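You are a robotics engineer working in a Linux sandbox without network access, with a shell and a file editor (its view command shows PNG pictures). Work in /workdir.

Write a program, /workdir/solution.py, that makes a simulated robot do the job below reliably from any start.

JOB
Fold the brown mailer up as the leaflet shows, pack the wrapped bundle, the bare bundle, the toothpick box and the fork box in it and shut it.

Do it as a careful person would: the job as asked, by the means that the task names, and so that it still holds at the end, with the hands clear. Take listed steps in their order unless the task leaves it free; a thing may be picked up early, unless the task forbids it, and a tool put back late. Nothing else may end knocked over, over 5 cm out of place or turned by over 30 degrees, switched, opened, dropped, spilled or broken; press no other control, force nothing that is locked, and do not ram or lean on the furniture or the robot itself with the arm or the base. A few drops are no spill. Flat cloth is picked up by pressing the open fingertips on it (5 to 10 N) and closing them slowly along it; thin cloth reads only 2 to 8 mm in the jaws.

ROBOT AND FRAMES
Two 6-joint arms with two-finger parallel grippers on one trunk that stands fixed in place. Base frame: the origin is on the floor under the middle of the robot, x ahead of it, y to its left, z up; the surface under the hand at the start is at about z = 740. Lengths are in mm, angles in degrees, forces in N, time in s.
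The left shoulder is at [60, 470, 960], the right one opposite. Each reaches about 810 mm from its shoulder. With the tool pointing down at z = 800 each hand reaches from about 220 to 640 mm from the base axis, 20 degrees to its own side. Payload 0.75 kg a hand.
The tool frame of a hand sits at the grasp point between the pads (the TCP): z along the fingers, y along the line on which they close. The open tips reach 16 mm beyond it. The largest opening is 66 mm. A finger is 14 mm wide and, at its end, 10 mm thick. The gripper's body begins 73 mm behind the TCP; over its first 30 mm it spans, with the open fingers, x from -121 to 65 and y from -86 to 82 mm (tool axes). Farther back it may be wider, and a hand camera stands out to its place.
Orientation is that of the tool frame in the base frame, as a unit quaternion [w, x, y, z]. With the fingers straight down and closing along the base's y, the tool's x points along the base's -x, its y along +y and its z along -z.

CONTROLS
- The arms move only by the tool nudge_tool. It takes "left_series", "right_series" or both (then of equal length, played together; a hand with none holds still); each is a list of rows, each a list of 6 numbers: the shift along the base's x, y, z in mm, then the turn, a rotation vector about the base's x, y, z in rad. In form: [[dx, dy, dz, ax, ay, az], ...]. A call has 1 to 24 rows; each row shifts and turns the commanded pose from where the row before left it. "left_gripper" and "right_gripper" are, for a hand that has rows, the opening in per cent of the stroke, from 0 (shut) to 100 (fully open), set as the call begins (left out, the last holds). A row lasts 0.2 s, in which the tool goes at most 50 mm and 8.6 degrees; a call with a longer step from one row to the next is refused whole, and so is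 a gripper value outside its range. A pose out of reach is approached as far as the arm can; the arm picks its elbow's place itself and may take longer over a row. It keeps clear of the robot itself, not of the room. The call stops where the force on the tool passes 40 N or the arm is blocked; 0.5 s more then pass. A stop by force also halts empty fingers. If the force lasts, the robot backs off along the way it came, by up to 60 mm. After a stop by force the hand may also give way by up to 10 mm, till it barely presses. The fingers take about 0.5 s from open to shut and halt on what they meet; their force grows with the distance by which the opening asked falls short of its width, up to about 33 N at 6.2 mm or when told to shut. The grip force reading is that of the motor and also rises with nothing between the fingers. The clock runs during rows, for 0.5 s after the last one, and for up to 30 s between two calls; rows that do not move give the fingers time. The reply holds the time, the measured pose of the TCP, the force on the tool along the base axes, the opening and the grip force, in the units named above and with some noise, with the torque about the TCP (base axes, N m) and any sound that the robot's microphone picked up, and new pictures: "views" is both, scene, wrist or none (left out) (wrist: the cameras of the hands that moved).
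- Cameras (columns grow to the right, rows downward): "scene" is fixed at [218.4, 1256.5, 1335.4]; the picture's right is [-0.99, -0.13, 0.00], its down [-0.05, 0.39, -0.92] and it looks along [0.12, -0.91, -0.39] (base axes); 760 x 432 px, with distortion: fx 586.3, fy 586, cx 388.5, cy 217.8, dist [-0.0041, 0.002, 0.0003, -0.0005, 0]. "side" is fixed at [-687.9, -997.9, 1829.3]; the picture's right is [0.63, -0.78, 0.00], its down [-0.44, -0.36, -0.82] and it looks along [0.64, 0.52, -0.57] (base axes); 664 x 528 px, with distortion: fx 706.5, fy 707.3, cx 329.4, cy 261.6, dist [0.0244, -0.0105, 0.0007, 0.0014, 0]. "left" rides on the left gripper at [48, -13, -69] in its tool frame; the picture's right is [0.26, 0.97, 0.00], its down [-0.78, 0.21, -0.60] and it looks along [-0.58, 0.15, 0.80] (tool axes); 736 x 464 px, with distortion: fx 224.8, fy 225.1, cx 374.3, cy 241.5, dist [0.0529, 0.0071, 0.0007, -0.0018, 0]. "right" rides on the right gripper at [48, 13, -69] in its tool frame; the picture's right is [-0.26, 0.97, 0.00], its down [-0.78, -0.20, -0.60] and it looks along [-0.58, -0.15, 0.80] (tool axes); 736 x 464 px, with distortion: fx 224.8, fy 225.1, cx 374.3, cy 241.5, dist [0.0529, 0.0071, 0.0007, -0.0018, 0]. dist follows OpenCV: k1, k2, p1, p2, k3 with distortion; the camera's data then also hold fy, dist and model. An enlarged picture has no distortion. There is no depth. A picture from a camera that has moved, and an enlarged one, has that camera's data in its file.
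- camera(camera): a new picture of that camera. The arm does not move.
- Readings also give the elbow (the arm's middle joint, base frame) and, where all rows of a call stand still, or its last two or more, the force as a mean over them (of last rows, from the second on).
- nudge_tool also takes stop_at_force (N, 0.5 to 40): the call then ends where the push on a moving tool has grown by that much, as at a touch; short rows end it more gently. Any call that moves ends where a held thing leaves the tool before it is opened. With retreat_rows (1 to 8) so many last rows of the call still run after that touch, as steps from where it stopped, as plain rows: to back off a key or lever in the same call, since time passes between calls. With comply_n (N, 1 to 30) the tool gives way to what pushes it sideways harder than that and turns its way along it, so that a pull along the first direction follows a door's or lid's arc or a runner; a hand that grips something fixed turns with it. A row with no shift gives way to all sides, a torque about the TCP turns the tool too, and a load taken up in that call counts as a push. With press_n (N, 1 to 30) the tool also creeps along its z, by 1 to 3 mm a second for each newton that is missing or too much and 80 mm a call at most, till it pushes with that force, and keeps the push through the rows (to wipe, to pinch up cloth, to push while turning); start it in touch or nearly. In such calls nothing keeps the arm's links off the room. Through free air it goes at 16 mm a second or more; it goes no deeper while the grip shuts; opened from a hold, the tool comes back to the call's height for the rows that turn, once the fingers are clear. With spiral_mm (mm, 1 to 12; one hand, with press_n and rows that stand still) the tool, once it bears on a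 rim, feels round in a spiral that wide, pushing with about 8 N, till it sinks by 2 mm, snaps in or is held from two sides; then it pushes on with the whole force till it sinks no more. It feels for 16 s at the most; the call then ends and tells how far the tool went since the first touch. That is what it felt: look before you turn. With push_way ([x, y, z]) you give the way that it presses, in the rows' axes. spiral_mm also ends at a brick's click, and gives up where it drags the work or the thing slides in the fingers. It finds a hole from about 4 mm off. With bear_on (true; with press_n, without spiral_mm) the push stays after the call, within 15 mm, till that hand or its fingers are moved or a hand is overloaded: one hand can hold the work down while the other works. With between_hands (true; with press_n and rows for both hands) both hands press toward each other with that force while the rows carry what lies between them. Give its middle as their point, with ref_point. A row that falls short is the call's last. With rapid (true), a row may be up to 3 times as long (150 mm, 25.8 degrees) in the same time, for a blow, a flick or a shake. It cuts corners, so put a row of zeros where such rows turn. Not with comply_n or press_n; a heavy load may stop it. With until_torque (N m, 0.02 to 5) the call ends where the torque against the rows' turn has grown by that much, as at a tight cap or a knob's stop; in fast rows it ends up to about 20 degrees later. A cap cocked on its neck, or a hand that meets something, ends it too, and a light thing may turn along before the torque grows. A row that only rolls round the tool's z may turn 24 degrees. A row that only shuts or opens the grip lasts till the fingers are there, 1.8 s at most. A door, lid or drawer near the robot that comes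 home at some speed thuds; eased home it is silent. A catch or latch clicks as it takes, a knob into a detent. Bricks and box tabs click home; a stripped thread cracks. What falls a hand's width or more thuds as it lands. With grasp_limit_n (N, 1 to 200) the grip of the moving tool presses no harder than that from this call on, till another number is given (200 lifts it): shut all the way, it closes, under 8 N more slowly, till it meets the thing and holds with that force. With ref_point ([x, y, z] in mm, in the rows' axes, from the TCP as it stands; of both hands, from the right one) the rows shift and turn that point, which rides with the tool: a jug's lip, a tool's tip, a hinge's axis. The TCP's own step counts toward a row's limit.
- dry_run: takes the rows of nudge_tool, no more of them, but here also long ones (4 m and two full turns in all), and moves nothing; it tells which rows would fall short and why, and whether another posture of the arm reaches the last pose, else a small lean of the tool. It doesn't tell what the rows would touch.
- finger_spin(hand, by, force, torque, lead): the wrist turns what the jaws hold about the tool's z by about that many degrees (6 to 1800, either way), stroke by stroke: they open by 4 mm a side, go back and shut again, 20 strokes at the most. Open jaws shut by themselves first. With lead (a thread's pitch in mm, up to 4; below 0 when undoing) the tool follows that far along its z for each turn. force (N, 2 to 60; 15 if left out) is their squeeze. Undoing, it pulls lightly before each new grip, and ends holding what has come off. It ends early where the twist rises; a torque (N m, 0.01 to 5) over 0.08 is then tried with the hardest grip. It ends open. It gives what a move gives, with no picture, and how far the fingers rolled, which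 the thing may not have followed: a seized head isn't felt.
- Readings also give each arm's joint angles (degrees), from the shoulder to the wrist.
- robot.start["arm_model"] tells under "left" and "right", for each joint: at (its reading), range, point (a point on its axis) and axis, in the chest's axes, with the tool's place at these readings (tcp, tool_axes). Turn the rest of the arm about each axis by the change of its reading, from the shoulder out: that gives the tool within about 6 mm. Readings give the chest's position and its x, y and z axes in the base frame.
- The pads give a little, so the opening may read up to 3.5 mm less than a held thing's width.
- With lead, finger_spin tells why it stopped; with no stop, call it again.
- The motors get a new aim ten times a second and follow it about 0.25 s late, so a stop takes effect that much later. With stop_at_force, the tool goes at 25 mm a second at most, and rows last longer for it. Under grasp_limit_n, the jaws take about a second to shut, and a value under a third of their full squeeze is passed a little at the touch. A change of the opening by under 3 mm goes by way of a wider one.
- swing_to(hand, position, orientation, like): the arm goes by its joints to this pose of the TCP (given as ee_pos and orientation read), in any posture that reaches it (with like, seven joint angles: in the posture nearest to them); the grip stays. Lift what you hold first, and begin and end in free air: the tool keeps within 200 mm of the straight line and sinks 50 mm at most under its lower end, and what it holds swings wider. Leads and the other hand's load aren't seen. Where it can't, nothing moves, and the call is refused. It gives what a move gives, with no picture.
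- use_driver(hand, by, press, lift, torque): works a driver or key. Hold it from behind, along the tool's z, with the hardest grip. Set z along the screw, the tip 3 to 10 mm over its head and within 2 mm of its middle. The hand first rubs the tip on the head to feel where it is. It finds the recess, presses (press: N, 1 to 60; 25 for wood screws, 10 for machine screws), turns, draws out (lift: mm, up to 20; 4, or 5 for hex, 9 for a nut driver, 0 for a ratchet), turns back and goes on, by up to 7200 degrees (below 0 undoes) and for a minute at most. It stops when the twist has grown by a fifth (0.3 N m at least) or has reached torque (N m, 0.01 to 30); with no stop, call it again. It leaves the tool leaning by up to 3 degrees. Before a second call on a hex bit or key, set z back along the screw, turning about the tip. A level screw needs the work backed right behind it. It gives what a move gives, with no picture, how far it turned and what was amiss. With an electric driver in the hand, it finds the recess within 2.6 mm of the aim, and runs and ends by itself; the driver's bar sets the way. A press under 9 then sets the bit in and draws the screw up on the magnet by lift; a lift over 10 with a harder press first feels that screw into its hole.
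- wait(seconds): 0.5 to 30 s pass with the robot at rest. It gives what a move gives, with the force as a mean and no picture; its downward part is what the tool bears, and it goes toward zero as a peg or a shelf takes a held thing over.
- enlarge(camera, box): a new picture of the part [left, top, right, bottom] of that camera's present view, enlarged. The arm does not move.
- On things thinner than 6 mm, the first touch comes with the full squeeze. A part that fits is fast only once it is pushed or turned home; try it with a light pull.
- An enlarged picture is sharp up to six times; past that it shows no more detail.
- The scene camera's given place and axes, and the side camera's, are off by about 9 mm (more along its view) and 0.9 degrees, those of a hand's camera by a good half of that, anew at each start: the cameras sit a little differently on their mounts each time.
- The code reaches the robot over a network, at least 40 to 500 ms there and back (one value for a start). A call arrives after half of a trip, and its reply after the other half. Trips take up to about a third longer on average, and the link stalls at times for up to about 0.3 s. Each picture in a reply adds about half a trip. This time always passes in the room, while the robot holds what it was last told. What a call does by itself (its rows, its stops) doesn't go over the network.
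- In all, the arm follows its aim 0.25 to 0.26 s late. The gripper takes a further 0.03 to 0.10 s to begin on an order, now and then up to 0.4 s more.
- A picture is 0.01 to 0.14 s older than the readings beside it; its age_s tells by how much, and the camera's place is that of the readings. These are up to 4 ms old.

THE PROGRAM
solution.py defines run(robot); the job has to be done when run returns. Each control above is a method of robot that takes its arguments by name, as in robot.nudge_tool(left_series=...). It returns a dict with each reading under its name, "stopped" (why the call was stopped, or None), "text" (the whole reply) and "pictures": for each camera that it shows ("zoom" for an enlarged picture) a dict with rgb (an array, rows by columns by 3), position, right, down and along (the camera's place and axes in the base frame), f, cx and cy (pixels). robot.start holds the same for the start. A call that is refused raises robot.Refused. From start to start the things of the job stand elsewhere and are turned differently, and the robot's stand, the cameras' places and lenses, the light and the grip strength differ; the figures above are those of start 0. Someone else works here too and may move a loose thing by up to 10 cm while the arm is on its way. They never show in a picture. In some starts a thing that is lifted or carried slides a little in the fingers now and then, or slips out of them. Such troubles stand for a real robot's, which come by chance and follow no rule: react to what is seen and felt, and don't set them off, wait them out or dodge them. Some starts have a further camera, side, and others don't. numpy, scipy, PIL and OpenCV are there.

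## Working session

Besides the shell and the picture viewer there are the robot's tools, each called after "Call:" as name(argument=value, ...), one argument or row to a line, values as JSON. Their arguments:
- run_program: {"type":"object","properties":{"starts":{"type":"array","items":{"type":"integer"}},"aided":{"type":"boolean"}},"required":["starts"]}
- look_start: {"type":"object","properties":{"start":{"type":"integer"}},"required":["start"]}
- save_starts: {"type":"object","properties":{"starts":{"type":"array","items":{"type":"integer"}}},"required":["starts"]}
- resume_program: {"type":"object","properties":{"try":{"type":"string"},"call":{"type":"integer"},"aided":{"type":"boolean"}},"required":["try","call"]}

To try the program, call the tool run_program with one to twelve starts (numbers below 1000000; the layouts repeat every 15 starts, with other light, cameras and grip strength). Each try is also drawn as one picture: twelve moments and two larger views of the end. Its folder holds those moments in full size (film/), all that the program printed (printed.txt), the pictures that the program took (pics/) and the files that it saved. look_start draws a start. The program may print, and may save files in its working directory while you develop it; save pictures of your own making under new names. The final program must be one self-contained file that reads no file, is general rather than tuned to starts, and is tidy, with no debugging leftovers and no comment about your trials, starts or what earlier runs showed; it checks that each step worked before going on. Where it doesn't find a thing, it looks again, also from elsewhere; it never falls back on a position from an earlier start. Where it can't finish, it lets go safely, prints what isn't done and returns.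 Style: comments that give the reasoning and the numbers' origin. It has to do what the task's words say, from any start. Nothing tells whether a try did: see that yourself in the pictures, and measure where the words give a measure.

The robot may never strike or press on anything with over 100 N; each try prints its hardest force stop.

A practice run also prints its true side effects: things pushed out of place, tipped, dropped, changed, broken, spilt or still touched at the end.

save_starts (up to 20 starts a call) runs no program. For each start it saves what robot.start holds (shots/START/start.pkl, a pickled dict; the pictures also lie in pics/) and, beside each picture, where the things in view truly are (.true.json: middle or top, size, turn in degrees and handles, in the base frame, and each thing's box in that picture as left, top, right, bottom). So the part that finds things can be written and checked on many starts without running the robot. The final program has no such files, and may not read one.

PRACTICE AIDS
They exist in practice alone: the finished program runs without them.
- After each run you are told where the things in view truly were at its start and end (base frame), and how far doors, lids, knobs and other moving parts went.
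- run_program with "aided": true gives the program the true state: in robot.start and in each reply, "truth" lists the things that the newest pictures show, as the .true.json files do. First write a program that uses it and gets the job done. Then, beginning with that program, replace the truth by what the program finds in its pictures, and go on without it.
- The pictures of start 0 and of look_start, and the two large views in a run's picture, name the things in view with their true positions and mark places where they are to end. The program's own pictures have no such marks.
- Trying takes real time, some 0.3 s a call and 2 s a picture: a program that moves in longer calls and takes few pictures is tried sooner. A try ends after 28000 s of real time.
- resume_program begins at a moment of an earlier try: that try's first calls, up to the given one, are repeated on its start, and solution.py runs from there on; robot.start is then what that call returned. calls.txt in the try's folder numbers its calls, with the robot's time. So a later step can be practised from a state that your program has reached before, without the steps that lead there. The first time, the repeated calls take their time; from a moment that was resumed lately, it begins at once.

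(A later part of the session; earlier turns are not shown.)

```bash
cd /workdir; cat src/e_fit.py src/e_shape.py src/e_things.py
```

```text
def lineage(name):
    """The hinges that move a panel."""
    return [] if name == "floor" else lineage(PANELS[name][0]) + [name]


MOVED_BY = np.array([[hinge in lineage(name) for hinge in HINGES] for name in NAMES])


def outline_points(view, poses):
    """Rim points that the model shows against something other than card: panel, place, pixel, outward way."""
    panel = RIM[:, 0].astype(int)
    T = np.array([poses[name] for name in NAMES])[panel]
    mid = np.einsum("nij,nj->ni", T[:, :3, :2], RIM[:, 1:3]) + T[:, :3, 3]
    out = np.einsum("nij,nj->ni", T[:, :3, :2], RIM[:, 3:5])
    face = T[:, :3, 2]
    eye = view.pose[:3, 3]
    # The plane through the eye and the edge touches the card at whichever face lies farther out.
    across = np.cross(np.cross(face, out), mid - eye)
    across *= np.sign((across * out).sum(1, keepdims=True)) / np.linalg.norm(across, axis=1, keepdims=True)
    points = mid + face * np.sign((across * face).sum(1, keepdims=True)) * CARD / 2
    pixels, depth = view.project(points)
    way = (across @ view.pose[:3, :3])[:, :2]
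    way /= np.linalg.norm(way, axis=1, keepdims=True) + 1e-9
    keep = (depth > 25) & view.inside(pixels, 4)
    _, reach = cast(poses, eye, mid - 0.7 * out - eye)
    keep &= reach > 1 - 2.5 / np.maximum(depth, 1)
    behind, _ = cast(poses, eye, view.rays(np.stack([pixels + way * 3, pixels + way * 6])))
    keep &= (behind < 0).all(0)
    return panel[keep], points[keep], pixels[keep], way[keep]


def peak(score, curve):
    """Per row: where the score is highest, refined by a parabola through the curve, and that score."""
    best = np.clip(score.argmax(1), 1, score.shape[1] - 2)
    rows = np.arange(len(best))
    a, b, c = curve[rows, best - 1], curve[rows, best], curve[rows, best + 1]
    return best + np.clip(0.5 * (a - c) / np.minimum(a - 2 * b + c, -1e-6), -1, 1), score[rows, best]


def find_outline(view, pixels, way, span):
    """Along each normal: the offset (px) of the step from warm card to paler ground, and a 0..1 weight."""
    steps = np.arange(-span - 5, span + 6)
    where = pixels[:, None] + way[:, None] * steps[None, :, None]
    warm, light = sample(view.warm, where), sample(view.light, where)
    n = len(steps) - 10

    def band(values, first):
        return sum(values[:, first + k:first + k + n] for k in range(3)) / 3
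    drop = band(warm, 1) - band(warm, 7)
    lit = np.minimum(band(light, 0), band(light, 8)) > view.dark
    slope = warm[:, 4:4 + n] - warm[:, 6:6 + n]
    score = np.where(lit & (drop > 0.18), slope, 0) * (1 - 0.5 * (steps[5:-5] / span) ** 2)
    offset, height = peak(score, slope)
    hidden = ~lit[:, max(0, span - 3):span + 4].any(1) & (height <= 0.04)
    return offset - span, np.where(hidden, -1.0, height > 0.04)


def pull_of(view, points, way):
    """Pixels gained along `way` per mm that each point moves, in the camera's axes; and the points in those axes."""
    c = apply(inv(view.pose), points)
    return np.column_stack([way, -(way * c[:, :2]).sum(1) / c[:, 2]]) * view.K[0, 0] / c[:, 2:], c


class Fit:
    """Fits the mailer's frame, its creases and the cameras' poses to the edges in some pictures.

    Each unknown is tied to its first value by a standard deviation; a crease without one stays as given.
    """

    def __init__(self, views, frame, angles, frame_sd, angle_sd, camera_sd, spans):
        self.views, self.frame, self.angles = views, frame, dict(angles)
        first = [frame, np.array([angles.get(name, 0.0) for name in HINGES])] + [view.pose for view in views]
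        sd = np.concatenate([frame_sd, [angle_sd.get(name, 0) for name in HINGES], *camera_sd])
        stiffness = 1 / np.maximum(sd, 1e-5) ** 2
        for span in spans:
            found = [self.measure(view, span) for view in views]
            for _ in range(3):
                J, miss, weight = self.linearise(found, span)
                now = np.array([self.angles.get(name, 0.0) for name in HINGES])
                drift = np.concatenate([untwist(inv(first[0]) @ self.frame), now - first[1]]
                                       + [untwist(inv(T) @ view.pose) for T, view in zip(first[2:], views)])
                # Wide searches find many wrong edges, so they count for less against the first values.
                self.evidence = J.T @ (J * weight[:, None])
                tie = stiffness * max(1.0, span / 3) ** 2
                step = np.linalg.solve(self.evidence + np.diag(tie), J.T @ (weight * miss) - tie * drift)
                self.frame = self.frame @ twist(step[:6])
                self.angles = dict(zip(HINGES, now + step[6:6 + len(HINGES)]))
                for k, view in enumerate(views):
                    view.pose = view.pose @ twist(step[6 + len(HINGES) + 6 * k:])
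        self.doubt = dict(zip(HINGES, np.sqrt(np.diag(np.linalg.inv(self.evidence + np.diag(stiffness))))[6:]))
        self.panel = np.concatenate([f[0] for f in found])
        self.matched = weight > 0.4
        self.share = self.matched.mean() if len(weight) else 0.0

    def measure(self, view, span):
        poses = panel_poses(self.frame, self.angles)
        panel, points, pixels, way = outline_points(view, poses)
        offset, weight = find_outline(view, pixels, way, span)
        seen = weight >= 0
        T = np.array([inv(poses[name]) for name in NAMES])[panel]
        flat = np.einsum("nij,nj->ni", T[:, :3, :3], points) + T[:, :3, 3]
        return panel[seen], flat[seen], (pixels + way * offset[:, None])[seen], way[seen], weight[seen]

    def linearise(self, found, span):
        poses = panel_poses(self.frame, self.angles)
        stack = np.array([poses[name] for name in NAMES])
        pivots = np.array([apply(poses[name], [*PANELS[name][1], 0]) for name in HINGES])
        axes = np.array([poses[name][:3, :3] @ np.cross([*PANELS[name][2], 0], EZ) for name in HINGES])
        blocks, misses, weights = [], [], []
        for k, (view, (panel, flat, target, way, weight)) in enumerate(zip(self.views, found)):
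            points = np.einsum("nij,nj->ni", stack[panel, :3, :3], flat) + stack[panel, :3, 3]
            miss = ((target - view.project(points)[0]) * way).sum(1)
            pull, c = pull_of(view, points, way)
            world = pull @ view.pose[:3, :3].T
            J = np.zeros((len(panel), 6 + len(HINGES) + 6 * len(self.views)))
            J[:, :3] = world @ self.frame[:3, :3]
            J[:, 3:6] = np.cross(points - self.frame[:3, 3], world) @ self.frame[:3, :3]
            lever = np.cross(points[:, None] - pivots, world[:, None])
            J[:, 6:6 + len(HINGES)] = np.radians((lever * axes).sum(2)) * MOVED_BY[panel]
            J[:, 6 + len(HINGES) + 6 * k:][:, :6] = np.column_stack([-pull, -np.cross(c, pull)])
            blocks.append(J)
            misses.append(miss)
            weights.append(weight / (1 + (miss / (0.3 * span)) ** 2) ** 2)
        return np.concatenate(blocks), np.concatenate(misses), np.concatenate(weights)


def table_tint(view):
    """How warm and how green the bare table looks in this camera. Card is 0.4 warmer, and nothing large is cooler."""
    grid = np.stack(np.meshgrid(np.arange(270, 640, 8.0), np.arange(-450, 500, 8.0), [TABLE]), -1).reshape(-1, 3)
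    pixels, depth = view.project(grid)
    pixels = pixels[view.inside(pixels) & (depth > 20)]
    pixels = pixels[sample(view.light, pixels) > view.dark + 0.3]
    if len(pixels) < 50:
        raise Trouble("a picture does not show the table")
    chroma = np.column_stack([sample(view.warm, pixels), sample(view.green, pixels)])
    return np.median(chroma[chroma[:, 0] < np.percentile(chroma[:, 0], 15) + 0.18], 0)


def find_blank(view):
    """The flat blank's rough frame, as seen from the view's pose, and the share of the picture that agrees."""
    cell, corner = 5.0, np.array([-50.0, -550.0])
    grid = np.stack(np.meshgrid(corner[0] + cell * np.arange(200), corner[1] + cell * np.arange(220), [TABLE]), -1)[:, :, 0]
    pixels, depth = view.project(grid)
    warm = sample(view.warm, pixels) - table_tint(view)[0]
    seen = view.inside(pixels) & (depth > 20) & (sample(view.light, pixels) > view.dark)
    card = (np.where((warm > 0.22) & (warm < 0.65), 1, -1) * seen).astype(np.float32)
    around = np.stack(np.meshgrid(*[cell * np.arange(-62, 63)] * 2), -1)
    best = (-np.inf,)
    for yaw in np.arange(-45.0, 46, 3):
        shape = (panel_at(around @ rot(EZ, yaw)[:2, :2]) >= 0).astype(np.uint8)
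        template = (2.0 * shape - cv2.dilate(shape, np.ones((11, 11), np.uint8))).astype(np.float32)
        _, score, _, at = cv2.minMaxLoc(cv2.matchTemplate(card, template, cv2.TM_CCORR))
        if score > best[0]:
            shown = (np.abs(template) * seen[at[1]:at[1] + 125, at[0]:at[0] + 125]).sum()
            best = (score, on_table(*(corner + cell * (np.array(at) + 62)), yaw), score / max(shown, 2000))
    return best[1], best[2]


def finger_edges():
    """Points on the outline of the open fingers' ends (tool frame), the outline's way there, and the way out."""
    rows = []
    for s in (1, -1):
        for u in np.arange(3.0, 36, 3):
            rows.append([(8.3 + 0.2 * u, s * (OPEN / 2 + 2.3 + 0.434 * u), 16 - u), (0.2, s * 0.434, -1), (1, s * 0.3, 0.3)])
            rows.append([(-1.5 - 0.361 * u, s * (OPEN / 2 + 0.099 * u), 16 - u), (-0.361, s * 0.099, -1), (-1, -s, 0)])
        rows += [[(x, s * OPEN / 2, 16), (1, 0, 0), (0, -s, 1)] for x in (1.0, 3.4, 5.8)]
    return np.array(rows).transpose(1, 0, 2)


MOUNT_SD = spread((3, 3, 6), 0.35)       # the task's "good half" of 9 mm and 0.9 degrees, most along the view


def fit_mount(views, given):
    """Where a hand camera sits in the tool frame, from its open black fingers; also that fit's information."""
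    points, along, outward = finger_edges()
    view, x = views[0], np.zeros(6)
    grey = np.median([v.rgb.astype(np.float32).mean(2) for v in views], 0).astype(np.float32)
    for span in (26, 16, 8, 4, 3):
        mount = given @ twist(x)
        pixels = view.project(points, mount)[0]
        way = (view.project(points + along, mount)[0] - pixels)[:, ::-1] * [1, -1]
        way *= (np.sign(((view.project(points + outward, mount)[0] - pixels) * way).sum(1)) / np.hypot(*way.T))[:, None]
        steps = np.arange(-span - 3, span + 4)
        profile = sample(grey, pixels[:, None] + way[:, None] * steps[None, :, None])
        slope = profile[:, 4:-2] - profile[:, 2:-4]
        offset, height = peak(slope * (profile[:, 6:] > 1.6 * profile[:, :-6]), slope)
        target, seen = pixels + way * (offset - span)[:, None], height > 12

        def misses(x):
            miss = ((view.project(points, given @ twist(x))[0] - target) * way).sum(1)
            return np.concatenate([miss * seen / max(0.7, span / 6), x / MOUNT_SD])
        result = least_squares(misses, x, loss="cauchy", x_scale=MOUNT_SD)
        x = result.x
    if (seen & (np.abs(result.fun[:-6]) < 1.5)).mean() < 0.6:
        raise Trouble("a hand camera does not show its fingertips")
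    return given @ twist(x), result.jac.T @ result.jac


def dense_outline(name):
    corners = np.array(PANELS[name][3], float)
    points = [a + s * (b - a) for a, b in zip(corners, np.roll(corners, -1, 0)) for s in steps(0, 1, 25 / np.linalg.norm(b - a))]
    return np.column_stack([points, np.zeros(len(points))])


OUTLINES = {name: dense_outline(name) for name in NAMES}


def tilted(frame, degrees):
    """The floor's frame when it is raised about the back crease."""
    return frame @ turn_about(np.array([HALF_DEPTH, 0, CARD / 2]), EY, degrees)


def moved(state, name, by):
    """A state (frame on the table, angles) with one thing changed. "rock" is the floor's tilt about the back crease;
    "lift" raises the floor while the back wall stays."""
    frame, angles = state
    if name in ("x", "y", "yaw"):
        return frame @ pose(rot(EZ, by * (name == "yaw")), (by * (name == "x"), by * (name == "y"), 0)), angles
    return frame, {**angles, **{part: angles[part] + by for part in (("rock", "back") if name == "lift" else (name,))}}


class Silhouette:
    """Compares the mailer's shape with the card-coloured areas of some pictures, at half size."""

    def __init__(self, views, frame):
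        self.views, self.maps = views, []
        for view in views:
            warm, green = view.warm[::2, ::2] - view.tint[0], view.green[::2, ::2] - view.tint[1]
            # The card tints its own shadow, the more the deeper that is; the robot is darker than any shaded table.
            light = view.light[::2, ::2] - view.bright
            least = np.interp(light, (-1.3, -1.0, -0.8, -0.5), (0.45, 0.36, 0.27, 0.19))
            card = (warm > least) & (warm < 0.8) & (np.abs(green - 0.02) < 0.09)
            ground = (warm < least - 0.03) & (light > -0.88)
            size = 2 * np.linalg.norm(view.pose[:3, 3] - frame[:3, 3]) / view.K[0, 0]
            self.maps.append((card.astype(np.float32) - ground, size))

    def masks(self, state):
        poses = panel_poses(tilted(state[0], state[1]["rock"]), state[1])
        points = np.concatenate([apply(poses[name], OUTLINES[name]) for name in NAMES])
        ends = np.cumsum([len(OUTLINES[name]) for name in NAMES])[:-1]
        for view, (card, _) in zip(self.views, self.maps):
            mask = np.zeros(card.shape, np.uint8)
            for outline in np.split(np.clip(view.project(points)[0] * 4, -30000, 30000).astype(np.int32), ends):
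                cv2.fillPoly(mask, [outline], 1, shift=3)
            yield mask

    def score(self, state):
        """The area of card that the shape covers, less that of other things (mm^2)."""
        return sum(card[mask > 0].sum() * size ** 2 for mask, (card, size) in zip(self.masks(state), self.maps))

    def misfit(self, state):
        """The share of a 20 mm band on either side of the shape's outline that has the wrong colour."""
        wrong = seen = 0.0
        for mask, (card, size) in zip(self.masks(state), self.maps):
            depth = (cv2.distanceTransform(mask, cv2.DIST_L2, 3) - cv2.distanceTransform(1 - mask, cv2.DIST_L2, 3)) * size
            band = (np.abs(depth) > 4) & (np.abs(depth) < 20)
            wrong += (card * depth < 0)[band].sum() * size ** 2
            seen += (card != 0)[band].sum() * size ** 2
        return wrong / seen if seen > 3000 else 1.0

    def search(self, state, ranges):
        """Scans one unknown after another, ever more finely. A change must gain 25 mm^2 for each mm or degree,
        so what no picture shows stays as expected."""
        change = dict.fromkeys(ranges, 0.0)
        for scale in (1, 0.6, 0.25, 0.08):
            for name, reach in ranges.items():
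                tries = [by for by in np.arange(-6, 7) / 6 * scale * reach if by == 0 or self.possible(moved(state, name, by), name)]
                by = max(tries, key=lambda by: self.score(moved(state, name, by)) - 25 * abs(change[name] + by))
                state, change[name] = moved(state, name, by), change[name] + by
        return state

    @staticmethod
    def possible(state, name):
        angles = state[1]
        return -2 <= angles.get("rock" if name == "lift" else name, 0) <= 140 and angles["rock"] <= max(angles["back"], 0) + 5


def find_mailer(views, states, loose):
    """The mailer's state and its misfit, from some likely states; `loose` names the creases that may differ from them."""
    shape = Silhouette(views, states[0][0])

    def search(state, reach, wide):
        names = ["lift" if name == "back" and state[1]["rock"] > 4 else name for name in loose]
        place = {"x": reach, "y": reach, "yaw": reach / 3}
        return shape.search(state, {**place, **dict.fromkeys(names, 30)} if wide else {**dict.fromkeys(names, 30), **place})
    best = search(states[0], 18, False)
    for reach, wide, enough in ((18, False, 0.015), (60, True, 0.03), (120, True, 0.06)):
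        if shape.misfit(best) > enough:
            others = [search(state, reach, wide) for state in (states + [best] if wide else states[1:])]
            best = max([best] + others, key=lambda state: shape.score(state) + 600 * (state is best))
    frame, angles = best
    raised = angles["rock"] > 4
    angle_sd = {name: 5.0 if name in loose else 3.0 if name in ("front", "back") and angles[name] > 10 else 1.0 for name in HINGES}
    fit = Fit(views, tilted(frame, angles["rock"]), angles, spread(4, (0.1, 3, 1.5)) if raised else spread((4, 4, 0.3), (0.1, 0.3, 1.5)),
              angle_sd, [spread(1.5, 0.25 if view.K[0, 0] < 400 else 0.03) for view in views], (8, 5, 3, 3))
    rock = np.degrees(np.arcsin(-fit.frame[2, 0])) * raised
    frame = fit.frame @ inv(tilted(np.eye(4), rock))
    state = on_table(*frame[:2, 3], yaw_of(frame)), {**fit.angles, "rock": rock}
    return state, shape.misfit(state)


# ---------------------------------------------------------------------------
# The four things. Each is a painted cuboid; its frame has x along it and its origin in its middle.
# ---------------------------------------------------------------------------
# Colours as (warm, green) above the bare table's, read from wrist pictures, and the share to which blur may pale them.
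COLOURS = {"table": (0.01, 0.005, 0), "card": (0.42, 0.02, 0.5), "white": (-0.1, -0.035, 0.9), "purple": (-0.06, -0.22, 0.7),
           "orange": (0.58, 0.03, 0.9), "bamboo": (0.52, 0.115, 0.5), "red": (0.86, -0.44, 0.6), "green": (-0.24, 0.36, 0.5),
           "yellow": (1.3, 0.45, 0.37), "blue": (-1.4, -0.1, 0.25)}
LABEL = len(COLOURS)


class Thing:
    def __init__(self, name, hand, size, body, mark, mark_span=None, dot=None):
        self.name, self.hand, self.size = name, hand, np.array(size, float)
        self.body, self.mark = list(COLOURS).index(body), list(COLOURS).index(mark)
        self.mark_span, self.dot = mark_span, dot

    def paint(self, points):
        """The colour numbers of points on the surface. The boxes bear a pale label inside a 4.5 mm rim."""
        x, y, z = points.T
        colour = np.full(len(points), self.body)
        top = z > self.size[2] / 2 - 0.01
        if self.mark_span:
            colour[(x > self.mark_span[0]) & (x < self.mark_span[1])] = self.mark
        else:
            colour[top & (np.abs(points[:, :2]) < self.size[:2] / 2 - 4.5).all(1)] = LABEL
        if self.dot:
            colour[top & (np.hypot(x - self.dot, y) < 7.7)] = list(COLOURS).index("orange")
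        return colour

    def hits(self, T, eye, rays):
        """Which rays meet the thing at the pose T, and the colours there."""
        o, d = (eye - T[:3, 3]) @ T[:3, :3], rays @ T[:3, :3] + 1e-9
        middle, half = -o / d, np.abs(self.size / 2 / d)
        enter = (middle - half).max(1)
        hit = (enter < (middle + half).min(1)) & (enter > 0)
        return hit, self.paint(o + enter[hit, None] * d[hit])

    def corners(self, T, room=0.0):
        signs = np.array([(x, y, z) for x in np.linspace(-1, 1, 9) for y in (-1, 1) for z in (-1, 1)])
        return apply(T, signs * (self.size / 2 + room))


# Sizes and markings (mm) as measured on rectified pictures, in the order of packing.
THINGS = [Thing("wrapped bundle", "left", (240, 26, 20), "white", "purple", (-121, -79), dot=-46.5),
          Thing("bare bundle", "right", (205, 25, 20), "bamboo", "red", (5, 35)),
          Thing("toothpick box", "left", (72, 40, 20), "green", "green"),
          Thing("fork box", "right", (98, 40, 20), "yellow", "yellow")]


def colour_shares(view, pixels, tint):
    """For each pixel, how likely each colour is; all zero where it is too dark to tell."""
    chroma = np.stack([sample(view.warm, pixels), sample(view.green, pixels)], -1) - tint
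    full, palest = np.hsplit(np.array(list(COLOURS.values()), np.float32), [2])
    nearest = np.clip(chroma @ full.T / (full ** 2).sum(1), palest[:, 0], 1)[..., None] * full
    odds = (1 + ((chroma[..., None, :] - nearest) ** 2).sum(-1) / 0.05 ** 2) ** -3
    return odds / odds.sum(-1, keepdims=True) * (sample(view.light, pixels) > view.dark - 0.3)[..., None]


class Match:
    """Scores poses of a thing, near some first ones, by the pixels that they would explain in some pictures."""

    def __init__(self, thing, views, poses, room):
        self.thing, self.parts = thing, []
        for view in views:
            pixels, depth = view.project(np.concatenate([thing.corners(T, room) for T in poses]))
            mask = np.zeros(view.size[::-1], np.uint8)
            if (depth > 10).any():
                cv2.fillConvexPoly(mask, cv2.convexHull(np.clip(pixels[depth > 10], -9999, 9999).astype(np.int32)), 1)
            pixels = np.argwhere(mask)[:, ::-1].astype(float)
            pixels = pixels[np.random.default_rng(0).permutation(len(pixels))[:9000]]
            share = colour_shares(view, pixels, view.tint)
            lit = share.sum(1) > 0
            gain = np.column_stack([share - 0.4, -0.5 * share[:, thing.mark]])[lit]
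            self.parts.append((view.pose[:3, 3], view.rays(pixels[lit]), gain))

    def gains(self, T):
        found = [(gain[hit, colour], colour) for eye, rays, gain in self.parts for hit, colour in [self.thing.hits(T, eye, rays)]]
        return [np.concatenate(column) for column in zip(*found)]

    def score(self, T):
        gain, colour = self.gains(T)
        return (gain * np.where(colour == self.thing.body, 1, 2)).sum()

    def quality(self, T):
        """The lesser of the shares of the body and of the markings that have their colours."""
        gain, colour = self.gains(T)
        groups = [gain[colour == self.thing.body], gain[(colour != self.thing.body) & (colour != LABEL)]][:2 if self.thing.mark_span else 1]
        return min(group.mean() + 0.4 if len(group) > 12 else 0.0 for group in groups)

    def refine(self, T, moves):
        """The best pose within the span of these first moves (rows of shift and turn in the thing's frame)."""
        for scale in (1.0, 0.4):
            def moved(x):
                return T @ twist(scale * x @ moves)
            corner = np.vstack([np.zeros(len(moves)), np.eye(len(moves))])
            T = moved(minimize(lambda x: -self.score(moved(x)), corner[0], method="Nelder-Mead",
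                               options={"initial_simplex": corner, "xatol": 0.05, "fatol": np.inf}).x)
        return T


LYING = np.diag(spread(6, 5))[[0, 1, 5]]
IN_JAWS = np.diag(spread(4, 3))[[0, 1, 2, 4]]


def find_thing(thing, view, level, guess=None):
    """The thing's pose, lying flat on that level, and how well it fits. The search starts at the guess, then
    at its marking's colour."""
    cell, corner = 2.5, np.array([220.0, -640.0])
    grid = np.stack(np.meshgrid(corner[0] + cell * np.arange(220), corner[1] + cell * np.arange(512), [level + thing.size[2]]), -1)[:, :, 0]
    pixels, depth = view.project(grid)
    marked = (colour_shares(view, pixels, view.tint)[..., thing.mark] > 0.5) & view.inside(pixels) & (depth > 20)
    _, _, stats, middles = cv2.connectedComponentsWithStats(cv2.dilate(marked.astype(np.uint8), np.ones((5, 5), np.uint8)))
    firsts = [] if guess is None else [guess]
    for k in 1 + np.argsort(-stats[1:, cv2.CC_STAT_AREA])[:3]:
        centre = np.append(corner + cell * middles[k], level + thing.size[2] / 2)
        turns = [pose(rot(EZ, yaw), centre) @ pose(p=-np.mean(thing.mark_span or 0) * EX) for yaw in range(0, 360, 5)]
        firsts.append(max(turns, key=Match(thing, [view], turns, 0).score))
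    best = (None, 0.0)
    for T in firsts:
        match = Match(thing, [view], [T], 16)
        T = match.refine(T, LYING)
        best = max(best, (T, match.quality(T)), key=lambda found: found[1])
        if best[1] > 0.7:
            break
    return best
```

```bash
cd /workdir; ls runs/078_*; for s in 301 308; do echo == $s; head -40 runs/078_start$s/log.txt | cut -c1-330; done; cat tmp/dry.py; cat tmp/fake.py
```

```text
runs/078_start300:
calls.txt
ck_019.pkl
ck_028.pkl
ck_087.pkl
ck_112.pkl
ck_137.pkl
ck_185.pkl
ck_232.pkl
ck_312.pkl
ck_321.pkl
ck_347.pkl
ck_374.pkl
ck_395.pkl
ck_420.pkl
film.png
log.txt
printed.txt
shot_028.pkl
shot_047.pkl
shot_062.pkl
shot_087.pkl
shot_112.pkl
shot_137.pkl
shot_185.pkl
shot_232.pkl
shot_312.pkl
shot_321.pkl
shot_341.pkl
shot_346.pkl
shot_368.pkl
shot_373.pkl
shot_395.pkl
shot_406.pkl
shot_420.pkl
solution.py

runs/078_start301:
calls.txt
ck_019.pkl
ck_028.pkl
ck_051.pkl
ck_059.pkl
ck_066.pkl
film.png
log.txt
printed.txt
shot_028.pkl
shot_051.pkl
shot_059.pkl
shot_066.pkl
snap_01.jpg
solution.py

runs/078_start302:
calls.txt
ck_019.pkl
ck_028.pkl
ck_088.pkl
ck_113.pkl
ck_138.pkl
ck_184.pkl
ck_235.pkl
ck_314.pkl
ck_323.pkl
ck_349.pkl
ck_376.pkl
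ck_402.pkl
ck_423.pkl
ck_448.pkl
film.png
log.txt
printed.txt
shot_028.pkl
shot_047.pkl
shot_062.pkl
shot_088.pkl
shot_113.pkl
shot_138.pkl
shot_184.pkl
shot_235.pkl
shot_314.pkl
shot_323.pkl
shot_343.pkl
shot_348.pkl
shot_370.pkl
shot_375.pkl
shot_396.pkl
shot_401.pkl
shot_423.pkl
shot_434.pkl
shot_448.pkl
solution.py

runs/078_start303:
calls.txt
ck_019.pkl
ck_028.pkl
ck_071.pkl
ck_119.pkl
ck_144.pkl
ck_169.pkl
ck_215.pkl
ck_264.pkl
ck_343.pkl
ck_352.pkl
ck_378.pkl
ck_405.pkl
ck_429.pkl
ck_455.pkl
ck_476.pkl
ck_501.pkl
film.png
log.txt
printed.txt
shot_028.pkl
shot_047.pkl
shot_062.pkl
shot_071.pkl
shot_078.pkl
shot_093.pkl
shot_119.pkl
shot_144.pkl
shot_169.pkl
shot_215.pkl
shot_264.pkl
shot_343.pkl
shot_352.pkl
shot_372.pkl
shot_377.pkl
shot_399.pkl
shot_404.pkl
shot_423.pkl
shot_428.pkl
shot_449.pkl
shot_454.pkl
shot_476.pkl
shot_487.pkl
shot_501.pkl
solution.py

runs/078_start305:
calls.txt
ck_019.pkl
ck_078.pkl
ck_103.pkl
ck_128.pkl
ck_174.pkl
ck_221.pkl
ck_248.pkl
film.png
log.txt
printed.txt
shot_038.pkl
shot_053.pkl
shot_078.pkl
shot_103.pkl
shot_128.pkl
shot_174.pkl
shot_221.pkl
snap_01.jpg
solution.py

runs/078_start308:
calls.txt
ck_019.pkl
ck_028.pkl
ck_051.pkl
ck_063.pkl
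ck_070.pkl
film.png
log.txt
printed.txt
shot_028.pkl
shot_051.pkl
shot_063.pkl
shot_070.pkl
snap_01.jpg
solution.py
== 301
survey 12 [1.1 1.1 1.0 1.5 2.4 1.2 1.6 1.4 1.5 1.5 1.9 0.9] [375.4 34.7] -0.40 [-0.9 0.0 0.0 2.1 0.5 -2.7] [-0.3 0.0 -0.1 0.3 0.8 -4.7] [-5.0 -4.9 -9.8 -0.1 0.8 -0.2]
bias [-0.3 -0.3] -0.23
CK 19 real 46
STEP line up the mailer t=29
  MOVED bare bundle t=38 [456.0 -250.0 750.0] -67.00 -> [402.0 -280.0 750.0] -67.00 0 hands [305.6 188.4 908.4] [305.2 -119.1 908.6]
  MOVED bare bundle t=40 [402.0 -280.0 750.0] -67.00 -> [374.0 -296.0 750.0] -67.00 0 hands [453.8 242.3 766.2] [450.1 -175.5 764.8]
clamp -1.08 -0.66 [0.1 -0.6 0.2] [1.5 0.3 0.1]
LOOK #28 0.003 [380.0 32.2] -0.2 err [0.4 -0.3] 0.1 | | 380,33,742/0/0
CK 28 real 65
STEP fold the front and back walls t=49
butt -1.91 0.70
lift -0.96 back=4 | 381,33,745/0/4
  #41 t=89.8 L [102.2 37.8 2.2] err [-0.8 0.0 -0.8] F [3 0 16] R [-15.0 0.6 139.2] err [0.4 0.6 -1.1] F [-11 -20 -3] op 46.5 front=5 back=63 lid=2 | 412,32,793/0/65 right hand out of reach, approached as far as the arm can: row 7 (row 7: the arm would meet the other arm; short by 3.0 mm and 0.0 degrees)
HALT an arm fell short
LOOK #51 0.002 [450.0 45.6] 3.1 front=0/1 back=29/28 rock=28/-99 | front=1 back=28 | 456,46,768/3/28
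CK 51 real 153
STEP fold the front and back walls t=117
HALT the left arm does not reach far enough
LOOK #59 0.001 [449.3 45.2] 3.1 front=-0/1 back=29/28 rock=29/-99 | 
CK 59 real 182
STEP fold the front and back walls t=148
HALT the left arm does not reach far enough
LOOK #66 0.002 [449.5 45.1] 3.0 front=-0/1 back=29/28 rock=29/-99 | 
CK 66 real 207
TROUBLE could not fold the front and back walls
SNAP 1 trouble  L [-10.2 11.0 -25.8] op65.6 R [2.0 0.7 -1.3] op65.8
== 308
survey 10 [1.1 1.3 1.4 1.1 2.0 1.8 1.4 1.2 1.6 1.4] [369.6 19.3] 8.57 [-2.3 0.2 -0.3 3.1 0.9 1.0] [0.3 -0.2 0.0 0.8 -3.6 -0.2] [10.1 3.2 1.1 -0.1 -0.0 -0.2]
bias [7.8 4.5] 0.75
CK 19 real 49
STEP line up the mailer t=31
clamp -1.44 -0.06 [0.3 -1.0 -0.0] [0.6 -0.9 0.1]
LOOK #28 0.002 [384.4 29.2] -0.2 err [0.1 0.5] 0.0 | | 377,24,742/-1/0
CK 28 real 74
STEP fold the front and back walls t=53
butt -1.06 1.66
lift -0.96 back=4 | 378,23,746/-1/4
  #41 t=94.2 L [101.5 40.3 1.3] err [-1.5 -0.5 -1.7] F [-3 5 16] R [-23.9 1.1 137.0] err [-8.8 1.1 -3.3] F [-11 -18 -1] op 46.0 front=5 back=59 lid=2 | 406,23,792/-1/61 right hand out of reach, approached as far as the arm can: row 6 (row 6: the arm would meet the other arm; short by 6.0 mm and 0.0 degrees)
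HALT an arm fell short
LOOK #51 0.009 [450.9 51.7] 18.8 front=-0/1 back=27/26 rock=26/-99 | front=1 back=26 | 450,47,766/18/26
CK 51 real 170
STEP fold the front and back walls t=122
HALT the left arm does not reach far enough
LOOK #63 0.006 [452.9 50.2] 19.0 front=-0/1 back=26/26 rock=26/-99 | lid=0 tuck=1 | 451,46,766/18/26
CK 63 real 217
STEP fold the front and back walls t=181
HALT the left arm does not reach far enough
LOOK #70 0.008 [453.0 50.2] 19.0 front=-1/1 back=26/26 rock=26/-99 | 
CK 70 real 247
TROUBLE could not fold the front and back walls
SNAP 1 trouble  L [-5.2 7.2 -22.7] op66.0 R [-0.2 2.1 -0.9] op65.9
# whole job with an ideal robot: clearance warnings for a start frame
exec(open('/workdir/tmp/fake.py').read())
def THING_ERR(*a): return ''
def ANG(*a): return ''
def BIAS(*a): pass
_LOG0=LOG
def LOG(*a):
    if str(a[0]).strip().startswith(('NEAR','STEP','HALT')): _LOG0(*a)
def look(s,hands,expected=None,mishaps=()):
    s.angles.update(expected or {})
    if 'left outer' in (expected or {}): s.angles.update(front=84,back=84)
    return True
Job.look=look; Job.hand_view=lambda s,h:None; Job.in_jaws=lambda s,h,t,held:held
Job.shows=lambda *a:True
Job.pinch=lambda s,h:s.set_grip(h,2)
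lay=int(sys.argv[1]); st=pickle.load(open('/workdir/shots/%d/start.pkl'%lay,'rb'))
tr={t['name']:t for f in glob.glob('/workdir/shots/%d/pics/*.true.json'%lay) for t in (lambda d:d if isinstance(d,list) else d['things'])(json.load(open(f)))}
def place_of(th):
    t=tr[th.name]; return pose(rot(EZ,t['yaw']+(90 if t['size'][1]>t['size'][0] else 0)),t['centre'])
def find_thing(thing,view,level,guess=None): return (guess if guess is not None else place_of(thing)),0.9
class R: start=st
j=Job(R); j.robot=Fake(j); m=tr['brown mailer']; j.frame=on_table(*m['centre'][:2],(m['yaw']+180)%180-90)
og=Job.set_grip
def sg(s,h,mm):
    og(s,h,mm)
    if mm==0 and s.__dict__.get('w'): s.robot.g[h]=s.arms[h].opening=s.w-1.5
Job.set_grip=sg
op=Job.pick
def pk(s,h,th,T): s.w=th.size[1]; r=op(s,h,th,T); s.w=0; return r
Job.pick=pk
ow=Job.wait
def wt(s,t): ow(s,t); s.clicks=2 if sys._getframe(1).f_code.co_name=='shut_side' and sys._getframe(1).f_locals['lean']<-15 else 0
Job.wait=wt
CHECK[0]=0; j.move({h:j.at(h,*LOOKOUTS[0]) for h in HANDS}); CHECK[0]=1
y=j.frame[1,3]; j.line_up(on_table(383,y+np.clip(30-y,-10,10),0)); j.fold(); j.fill(); j.close(); print('calls',j.robot.n,'time',j.robot.t)
# dry run of steps with an ideal robot: prints the clearance warnings
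exec(open('/workdir/tmp/geom.py').read())
def LOG(*a): print(*[np.round(x,1) if isinstance(x,(np.ndarray,float)) else x for x in a])
def SNAP(*a,**k): pass
def TRACE(*a): pass
def SAVE(*a): pass
class Fake:
    n=0; t=0
    def __init__(s,j): s.j=j; s.g={h:a.opening for h,a in j.arms.items()}
    def reply(s):
        r={'stopped':None,'text':'','time_s':s.t,'truth':[]}
        for h,a in s.j.arms.items():
            T=a.chain.forward(a.aim); x,y,z,w=Rotation.from_matrix(T[:3,:3]).as_quat()
            r.update({h+'_orientation':[w,x,y,z],h+'_ee_pos':T[:3,3],h+'_joint angles':np.insert(a.aim,2,0),h+'_opening':s.g[h],h+'_ft_force':[0,0,0]})
        return r
    def nudge_tool(s,**k):
        s.n+=1; s.t+=0.8+0.2*len(k['left_series'])
        for h in HANDS:
            R=np.array(k[h+'_series']); assert np.linalg.norm(R[:,:3],axis=1).max()<50 and np.degrees(np.linalg.norm(R[:,3:],axis=1).max())<8.6, ('row too long',h,np.round(R,2))
            if h+'_gripper' in k: s.g[h]=k[h+'_gripper']*.66
        return s.reply()
    def wait(s,seconds): s.t+=seconds; return s.reply()
def fake(cls,path,frame=None):
    class R: start={}; Refused=Exception
    j=LOAD(cls,R,path); j.robot=Fake(j)
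    if frame is not None:
        for a in j.arms.values(): a.aim=a.chain.inverse(frame@inv(j.frame)@a.goal)-a.offset; a.joints=a.aim.copy(); a.sent=a.command(a.aim)
        j.frame=frame
    return j
```

```bash
cd /workdir; grep -n -A22 'STEP wrapped' runs/078_start305/log.txt | cut -c1-400; grep -E 'LOOK #(221|174)' runs/078_start305/log.txt | cut -c1-300; sed -n 236,250p runs/078_start305/calls.txt | cut -c1-200; grep -h 'rock=[1-9]' runs/07[78]*/log.txt | cut -c1-150
```

```text
51:STEP wrapped bundle t=791
52-seek wrapped bundle left 0.84 off [ 0 -2  0] -1 t0
53- look 0 0.90 off [ 1 -2  0] -0 t0
54- look 1 0.85 off [-1 -2  0] -0 t0
55-  MOVED bare bundle t=825 [467.0 -269.0 750.0] -78.00 -> [476.0 -294.0 750.0] -63.00 0 hands [340.2 114.0 815.5] [349.4 -219.8 852.5]
56- in jaws 0.88 [-2.7 -0.2 14.9] -0.01 off [-1 -3  0] 0 t12
57- placed 0.76 [35.7 -0.4 13.0] off [ 1 -4  3] 1 t0
58-STEP bare bundle t=840
59-seek bare bundle right 0.58 off [-1 -6  0] -0 t0
60- look 0 0.72 off [-2 -5  0] -0 t0
61- look 1 0.80 off [-3 -4  0] -2 t0
62-  #248 t=852.7 L [-50.5 256.0 114.9] err [-0.5 1.0 -0.1] F [-2 2 -1] op 31.9 R [87.6 -340.0 57.9] err [14.4 7.1 54.0] F [-2 -1 6] op 47.3 STOPPED stopped in row 4 (right hand): the force on the tool passed its limit at 42 N (the readings are from after the stop); the commanded pose is now the measured one Rtop=84 Rinner=95 Lwing=1 tuck=-0 | 362,-181,743/40/1
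63-HALT stopped in row 4 (right hand): the force on the tool passed its limit at 42 N (the readings are from after the stop); the commanded pose is now the measured one [87.6 -340.0 57.9] true [  77 -343   10] yaw -60 tilt 0
64-CK 248 real 998
65-TROUBLE stopped in row 4 (right hand): the force on the tool passed its limit at 42 N (the readings are from after the stop); the commanded pose is now the measured one
66-SNAP 1 trouble | 362,-181,742/40/0 L [0.0 0.0 0.0] op31.9 R [0.0 0.0 0.0] op47.3
LOOK #174 0.014 [371.7 36.2] 5.4 err [0.5 0.7] 0.1 front=84/83 back=83/83 Rfront_ear=89/89 Rback_ear=90/89 Router=89/90 Rtop=77/79 Rinner=97/100 | Rtop=79 Rinner=100 Rback_ear=89 Rfront_ear=89 front=83 back=83 | 370,38,741/6/0
LOOK #221 0.014 [374.0 37.1] 4.9 err [1.8 -0.2] 0.1 front=84/84 back=84/84 Lfront_ear=89/89 Lback_ear=89/90 Louter=90/90 Ltop=84/85 Linner=95/94 | Lfront_ear=89 Louter=90 front=84 Ltop=85 Linner=94 Lback_ear=90 back=84 | 371,40,741/5/0
236 831.6 s nudge_tool
237 833.4 s nudge_tool
238 835.8 s nudge_tool
239 836.3 s camera
240 839.5 s nudge_tool
241 840.7 s nudge_tool
242 842.9 s nudge_tool
243 843.3 s camera
244 846.6 s nudge_tool
245 847.1 s camera
246 849.9 s nudge_tool
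247 850.3 s camera
248 852.7 s nudge_tool
249 853.3 s enlarge
LOOK #48 0.002 [389.8 -2.8] 0.5 back=34/33 rock=34/-99 | front=1 back=33 | 395,-7,772/0/33
LOOK #93 0.006 [384.9 16.6] 0.8 back=33/32 rock=33/-99 | front=1 back=32 | 384,12,772/1/32
LOOK #48 0.012 [383.4 59.7] -0.8 back=34/33 rock=34/-99 | front=1 back=33 | 389,56,772/-1/33
LOOK #57 0.015 [383.0 30.4] 0.8 back=36/34 rock=36/-99 | front=1 back=34 | 394,31,773/1/34
LOOK #47 0.022 [384.2 33.5] -0.1 back=32/31 rock=32/-99 | front=1 back=31 lid=1 | 387,34,771/0/32
LOOK #51 0.002 [450.0 45.6] 3.1 front=0/1 back=29/28 rock=28/-99 | front=1 back=28 | 456,46,768/3/28
LOOK #59 0.001 [449.3 45.2] 3.1 front=-0/1 back=29/28 rock=29/-99 | 
LOOK #66 0.002 [449.5 45.1] 3.0 front=-0/1 back=29/28 rock=29/-99 | 
LOOK #47 0.007 [387.5 17.8] 0.7 back=34/33 rock=34/-99 | front=1 back=33 lid=1 | 390,14,772/0/33
LOOK #47 0.009 [386.4 17.5] 0.4 back=35/34 rock=34/-99 | back=34 lid=1 | 388,18,773/1/34
LOOK #71 0.007 [336.2 1.6] 0.7 front=64/65 back=32/31 rock=31/-99 | Rfront_ear=1 front=65 | 335,4,771/1/31
LOOK #78 0.010 [335.9 1.3] 0.7 back=32/31 rock=32/-99 | | 336,4,771/1/31
LOOK #38 0.020 [381.5 40.6] 0.3 back=32/31 rock=32/-99 | front=1 back=31 lid=1 | 389,41,771/0/32
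LOOK #51 0.009 [450.9 51.7] 18.8 front=-0/1 back=27/26 rock=26/-99 | front=1 back=26 | 450,47,766/18/26
LOOK #63 0.006 [452.9 50.2] 19.0 front=-0/1 back=26/26 rock=26/-99 | lid=0 tuck=1 | 451,46,766/18/26
LOOK #70 0.008 [453.0 50.2] 19.0 front=-1/1 back=26/26 rock=26/-99 | 
```

View /workdir/runs/078_start305/film.png

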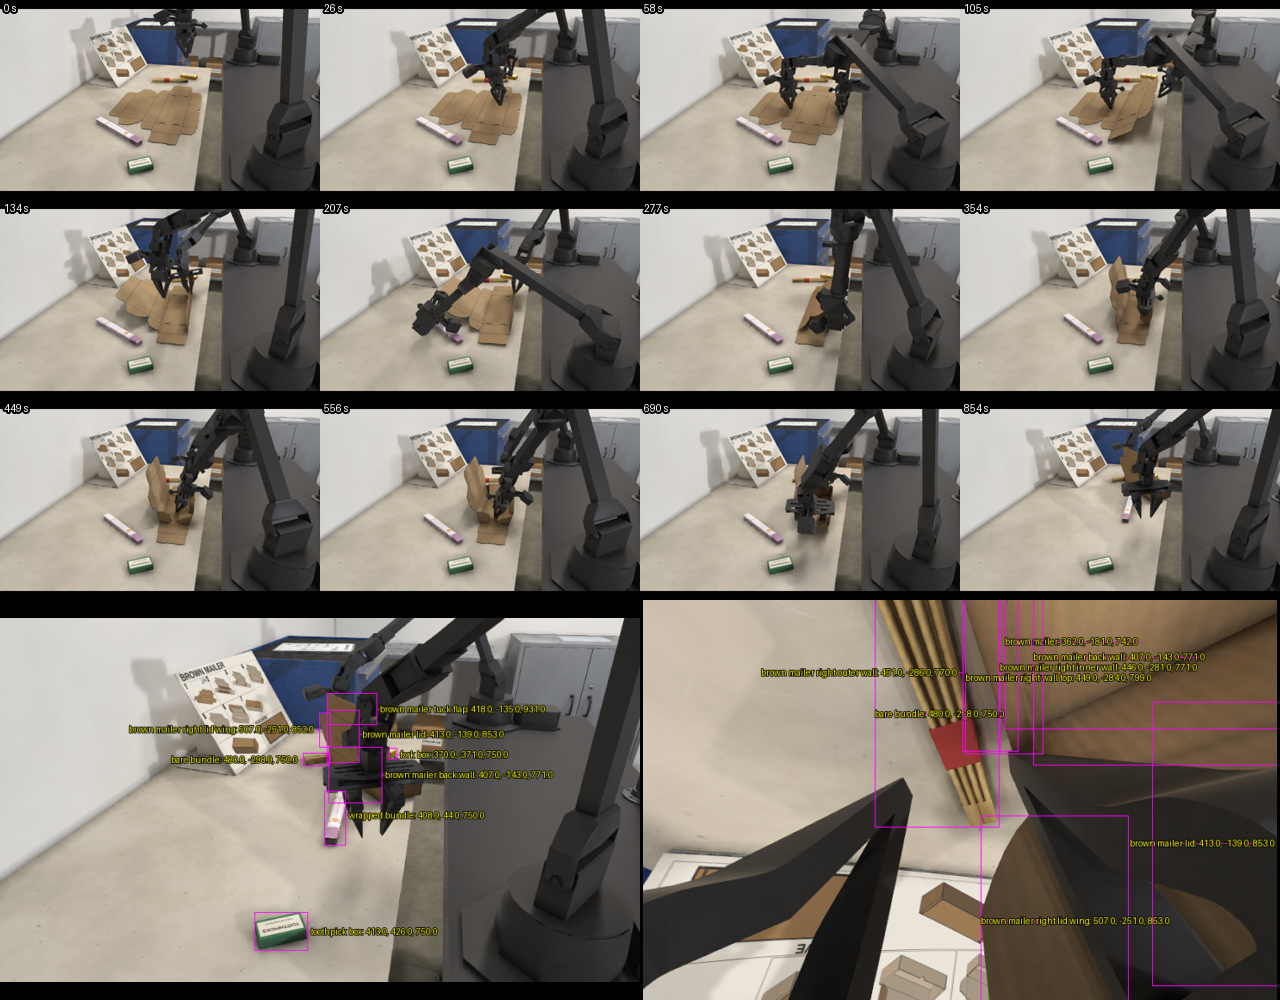

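```bash
cd /workdir; for d in runs/06[4-9]* runs/07*; do n=$(grep -c 'in jaws' $d/log.txt 2>/dev/null); [ "$n" != "0" -a -n "$n" ] && { echo -n "$d: "; grep 'in jaws' $d/log.txt | sed -E 's/ in jaws ([0-9.]+) \[ ?(.*)\] (.*) off.*/\1[\2] \3;/' | tr '\n' ' '; echo; }; done; grep -l 'left the tool' runs/*/log.txt | tr '\n' ' '; grep -h 'left the tool' runs/*/log.txt | sed -E 's/.*STOPPED//' | cut -c1-200 | sort | uniq -c
```

```text
runs/068_start21: 0.8376626[-0.3 0.1 15.7] -0.54; 0.7963329[-1.8 -0.4 11.3] -0.39; 0.9239007[2.6 0.1 13.1] -2.38; 0.9727341[-0.8 -0.1 12.6] 0.88; 
runs/069_start102: 0.82[0.5 0.6 13.7] -1.45; 0.83[-3.1 0.1 13.6] -3.56; 0.91[1.0 0.4 11.8] 2.18; 0.94[0.5 -0.1 12.5] 0.28; 
runs/069_start133: 0.83[-0.2 0.7 17.5] -0.09; 0.83[-4.7 -0.6 18.7] -2.73; 0.91[-1.1 0.3 13.2] -2.34; 0.98[-1.0 -0.2 11.0] -0.24; 
runs/069_start18: 0.84[-4.1 0.5 13.0] -0.85; 0.79[-3.5 -0.5 14.5] -3.65; 0.88[0.5 0.5 11.6] 2.83; 0.98[2.2 -0.1 10.8] 0.53; 
runs/069_start26: 0.86[-0.7 0.1 12.1] -0.40; 0.85[-6.8 -1.3 15.0] -0.82; 0.93[-0.7 0.4 9.7] 2.76; 0.98[0.1 -0.2 13.5] 0.29; 
runs/069_start37: 0.85[-1.9 0.0 13.6] -0.25; 0.84[1.3 0.4 9.4] -0.10; 0.95[-0.3 0.3 11.3] 2.68; 0.98[2.3 -0.3 10.2] -0.33; 
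runs/069_start55: 0.88[1.2 0.1 14.7] -0.78; 0.86[-5.0 0.4 14.0] -2.72; 0.93[1.2 0.3 12.6] 2.43; 0.96[4.4 -0.2 8.6] -1.04; 
runs/071_start4: 0.81[-0.3 -0.0 12.1] 0.39; 
runs/072_start4: 0.18[-0.4 0.1 13.5] -0.54; 0.83[-1.5 -0.4 16.1] -3.15; 0.93[1.0 0.2 10.2] 1.87; 0.98[1.2 -0.1 11.0] 0.30; 
runs/077_start201: 0.04[0.5 0.0 15.0] -0.36; 0.82[-5.2 -0.6 17.5] -1.81; 0.92[2.5 0.1 13.8] -2.24; 0.98[-0.5 0.1 13.0] 0.56; 
runs/077_start207: 0.60[0.6 0.0 11.1] -0.64; 0.85[-6.3 -1.1 17.9] -1.91; 0.91[2.1 0.2 12.5] 1.60; 0.99[-1.5 -0.3 14.5] 0.47; 
runs/078_start300: 0.73[-0.2 0.1 15.1] -0.50; 0.76[-6.7 -1.0 18.2] -3.22; 0.91[-0.3 0.3 14.1] -1.01; 0.96[1.2 -0.1 13.3] -0.26; 
runs/078_start302: 0.17[1.1 0.1 12.5] -0.98; 0.83[-2.3 -0.7 15.2] -2.86; 0.93[-1.3 0.3 13.0] 2.22; 0.99[1.2 -0.4 8.7] 0.88; 
runs/078_start303: 0.32[0.2 -0.2 18.2] -0.54; 0.80[-2.6 0.2 13.0] -2.23; 0.93[0.8 0.4 12.2] 2.11; 0.95[1.6 -0.2 10.8] 1.06; 
runs/078_start305: 0.88[-2.7 -0.2 14.9] -0.01; 
runs/072_start4/log.txt runs/077_start207/log.txt       1  stopped in row 22 (left hand): the held thing left the tool; the commanded pose is now the measured one lid=68 tuck=98 | 367,38,741/2/0
      1  stopped in row 8 (left hand): the held thing left the tool; the commanded pose is now the measured one lid=91 tuck=88 | 339,28,741/2/0
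      1 HALT stopped in row 22 (left hand): the held thing left the tool; the commanded pose is now the measured one
      1 TROUBLE stopped in row 8 (left hand): the held thing left the tool; the commanded pose is now the measured one
```

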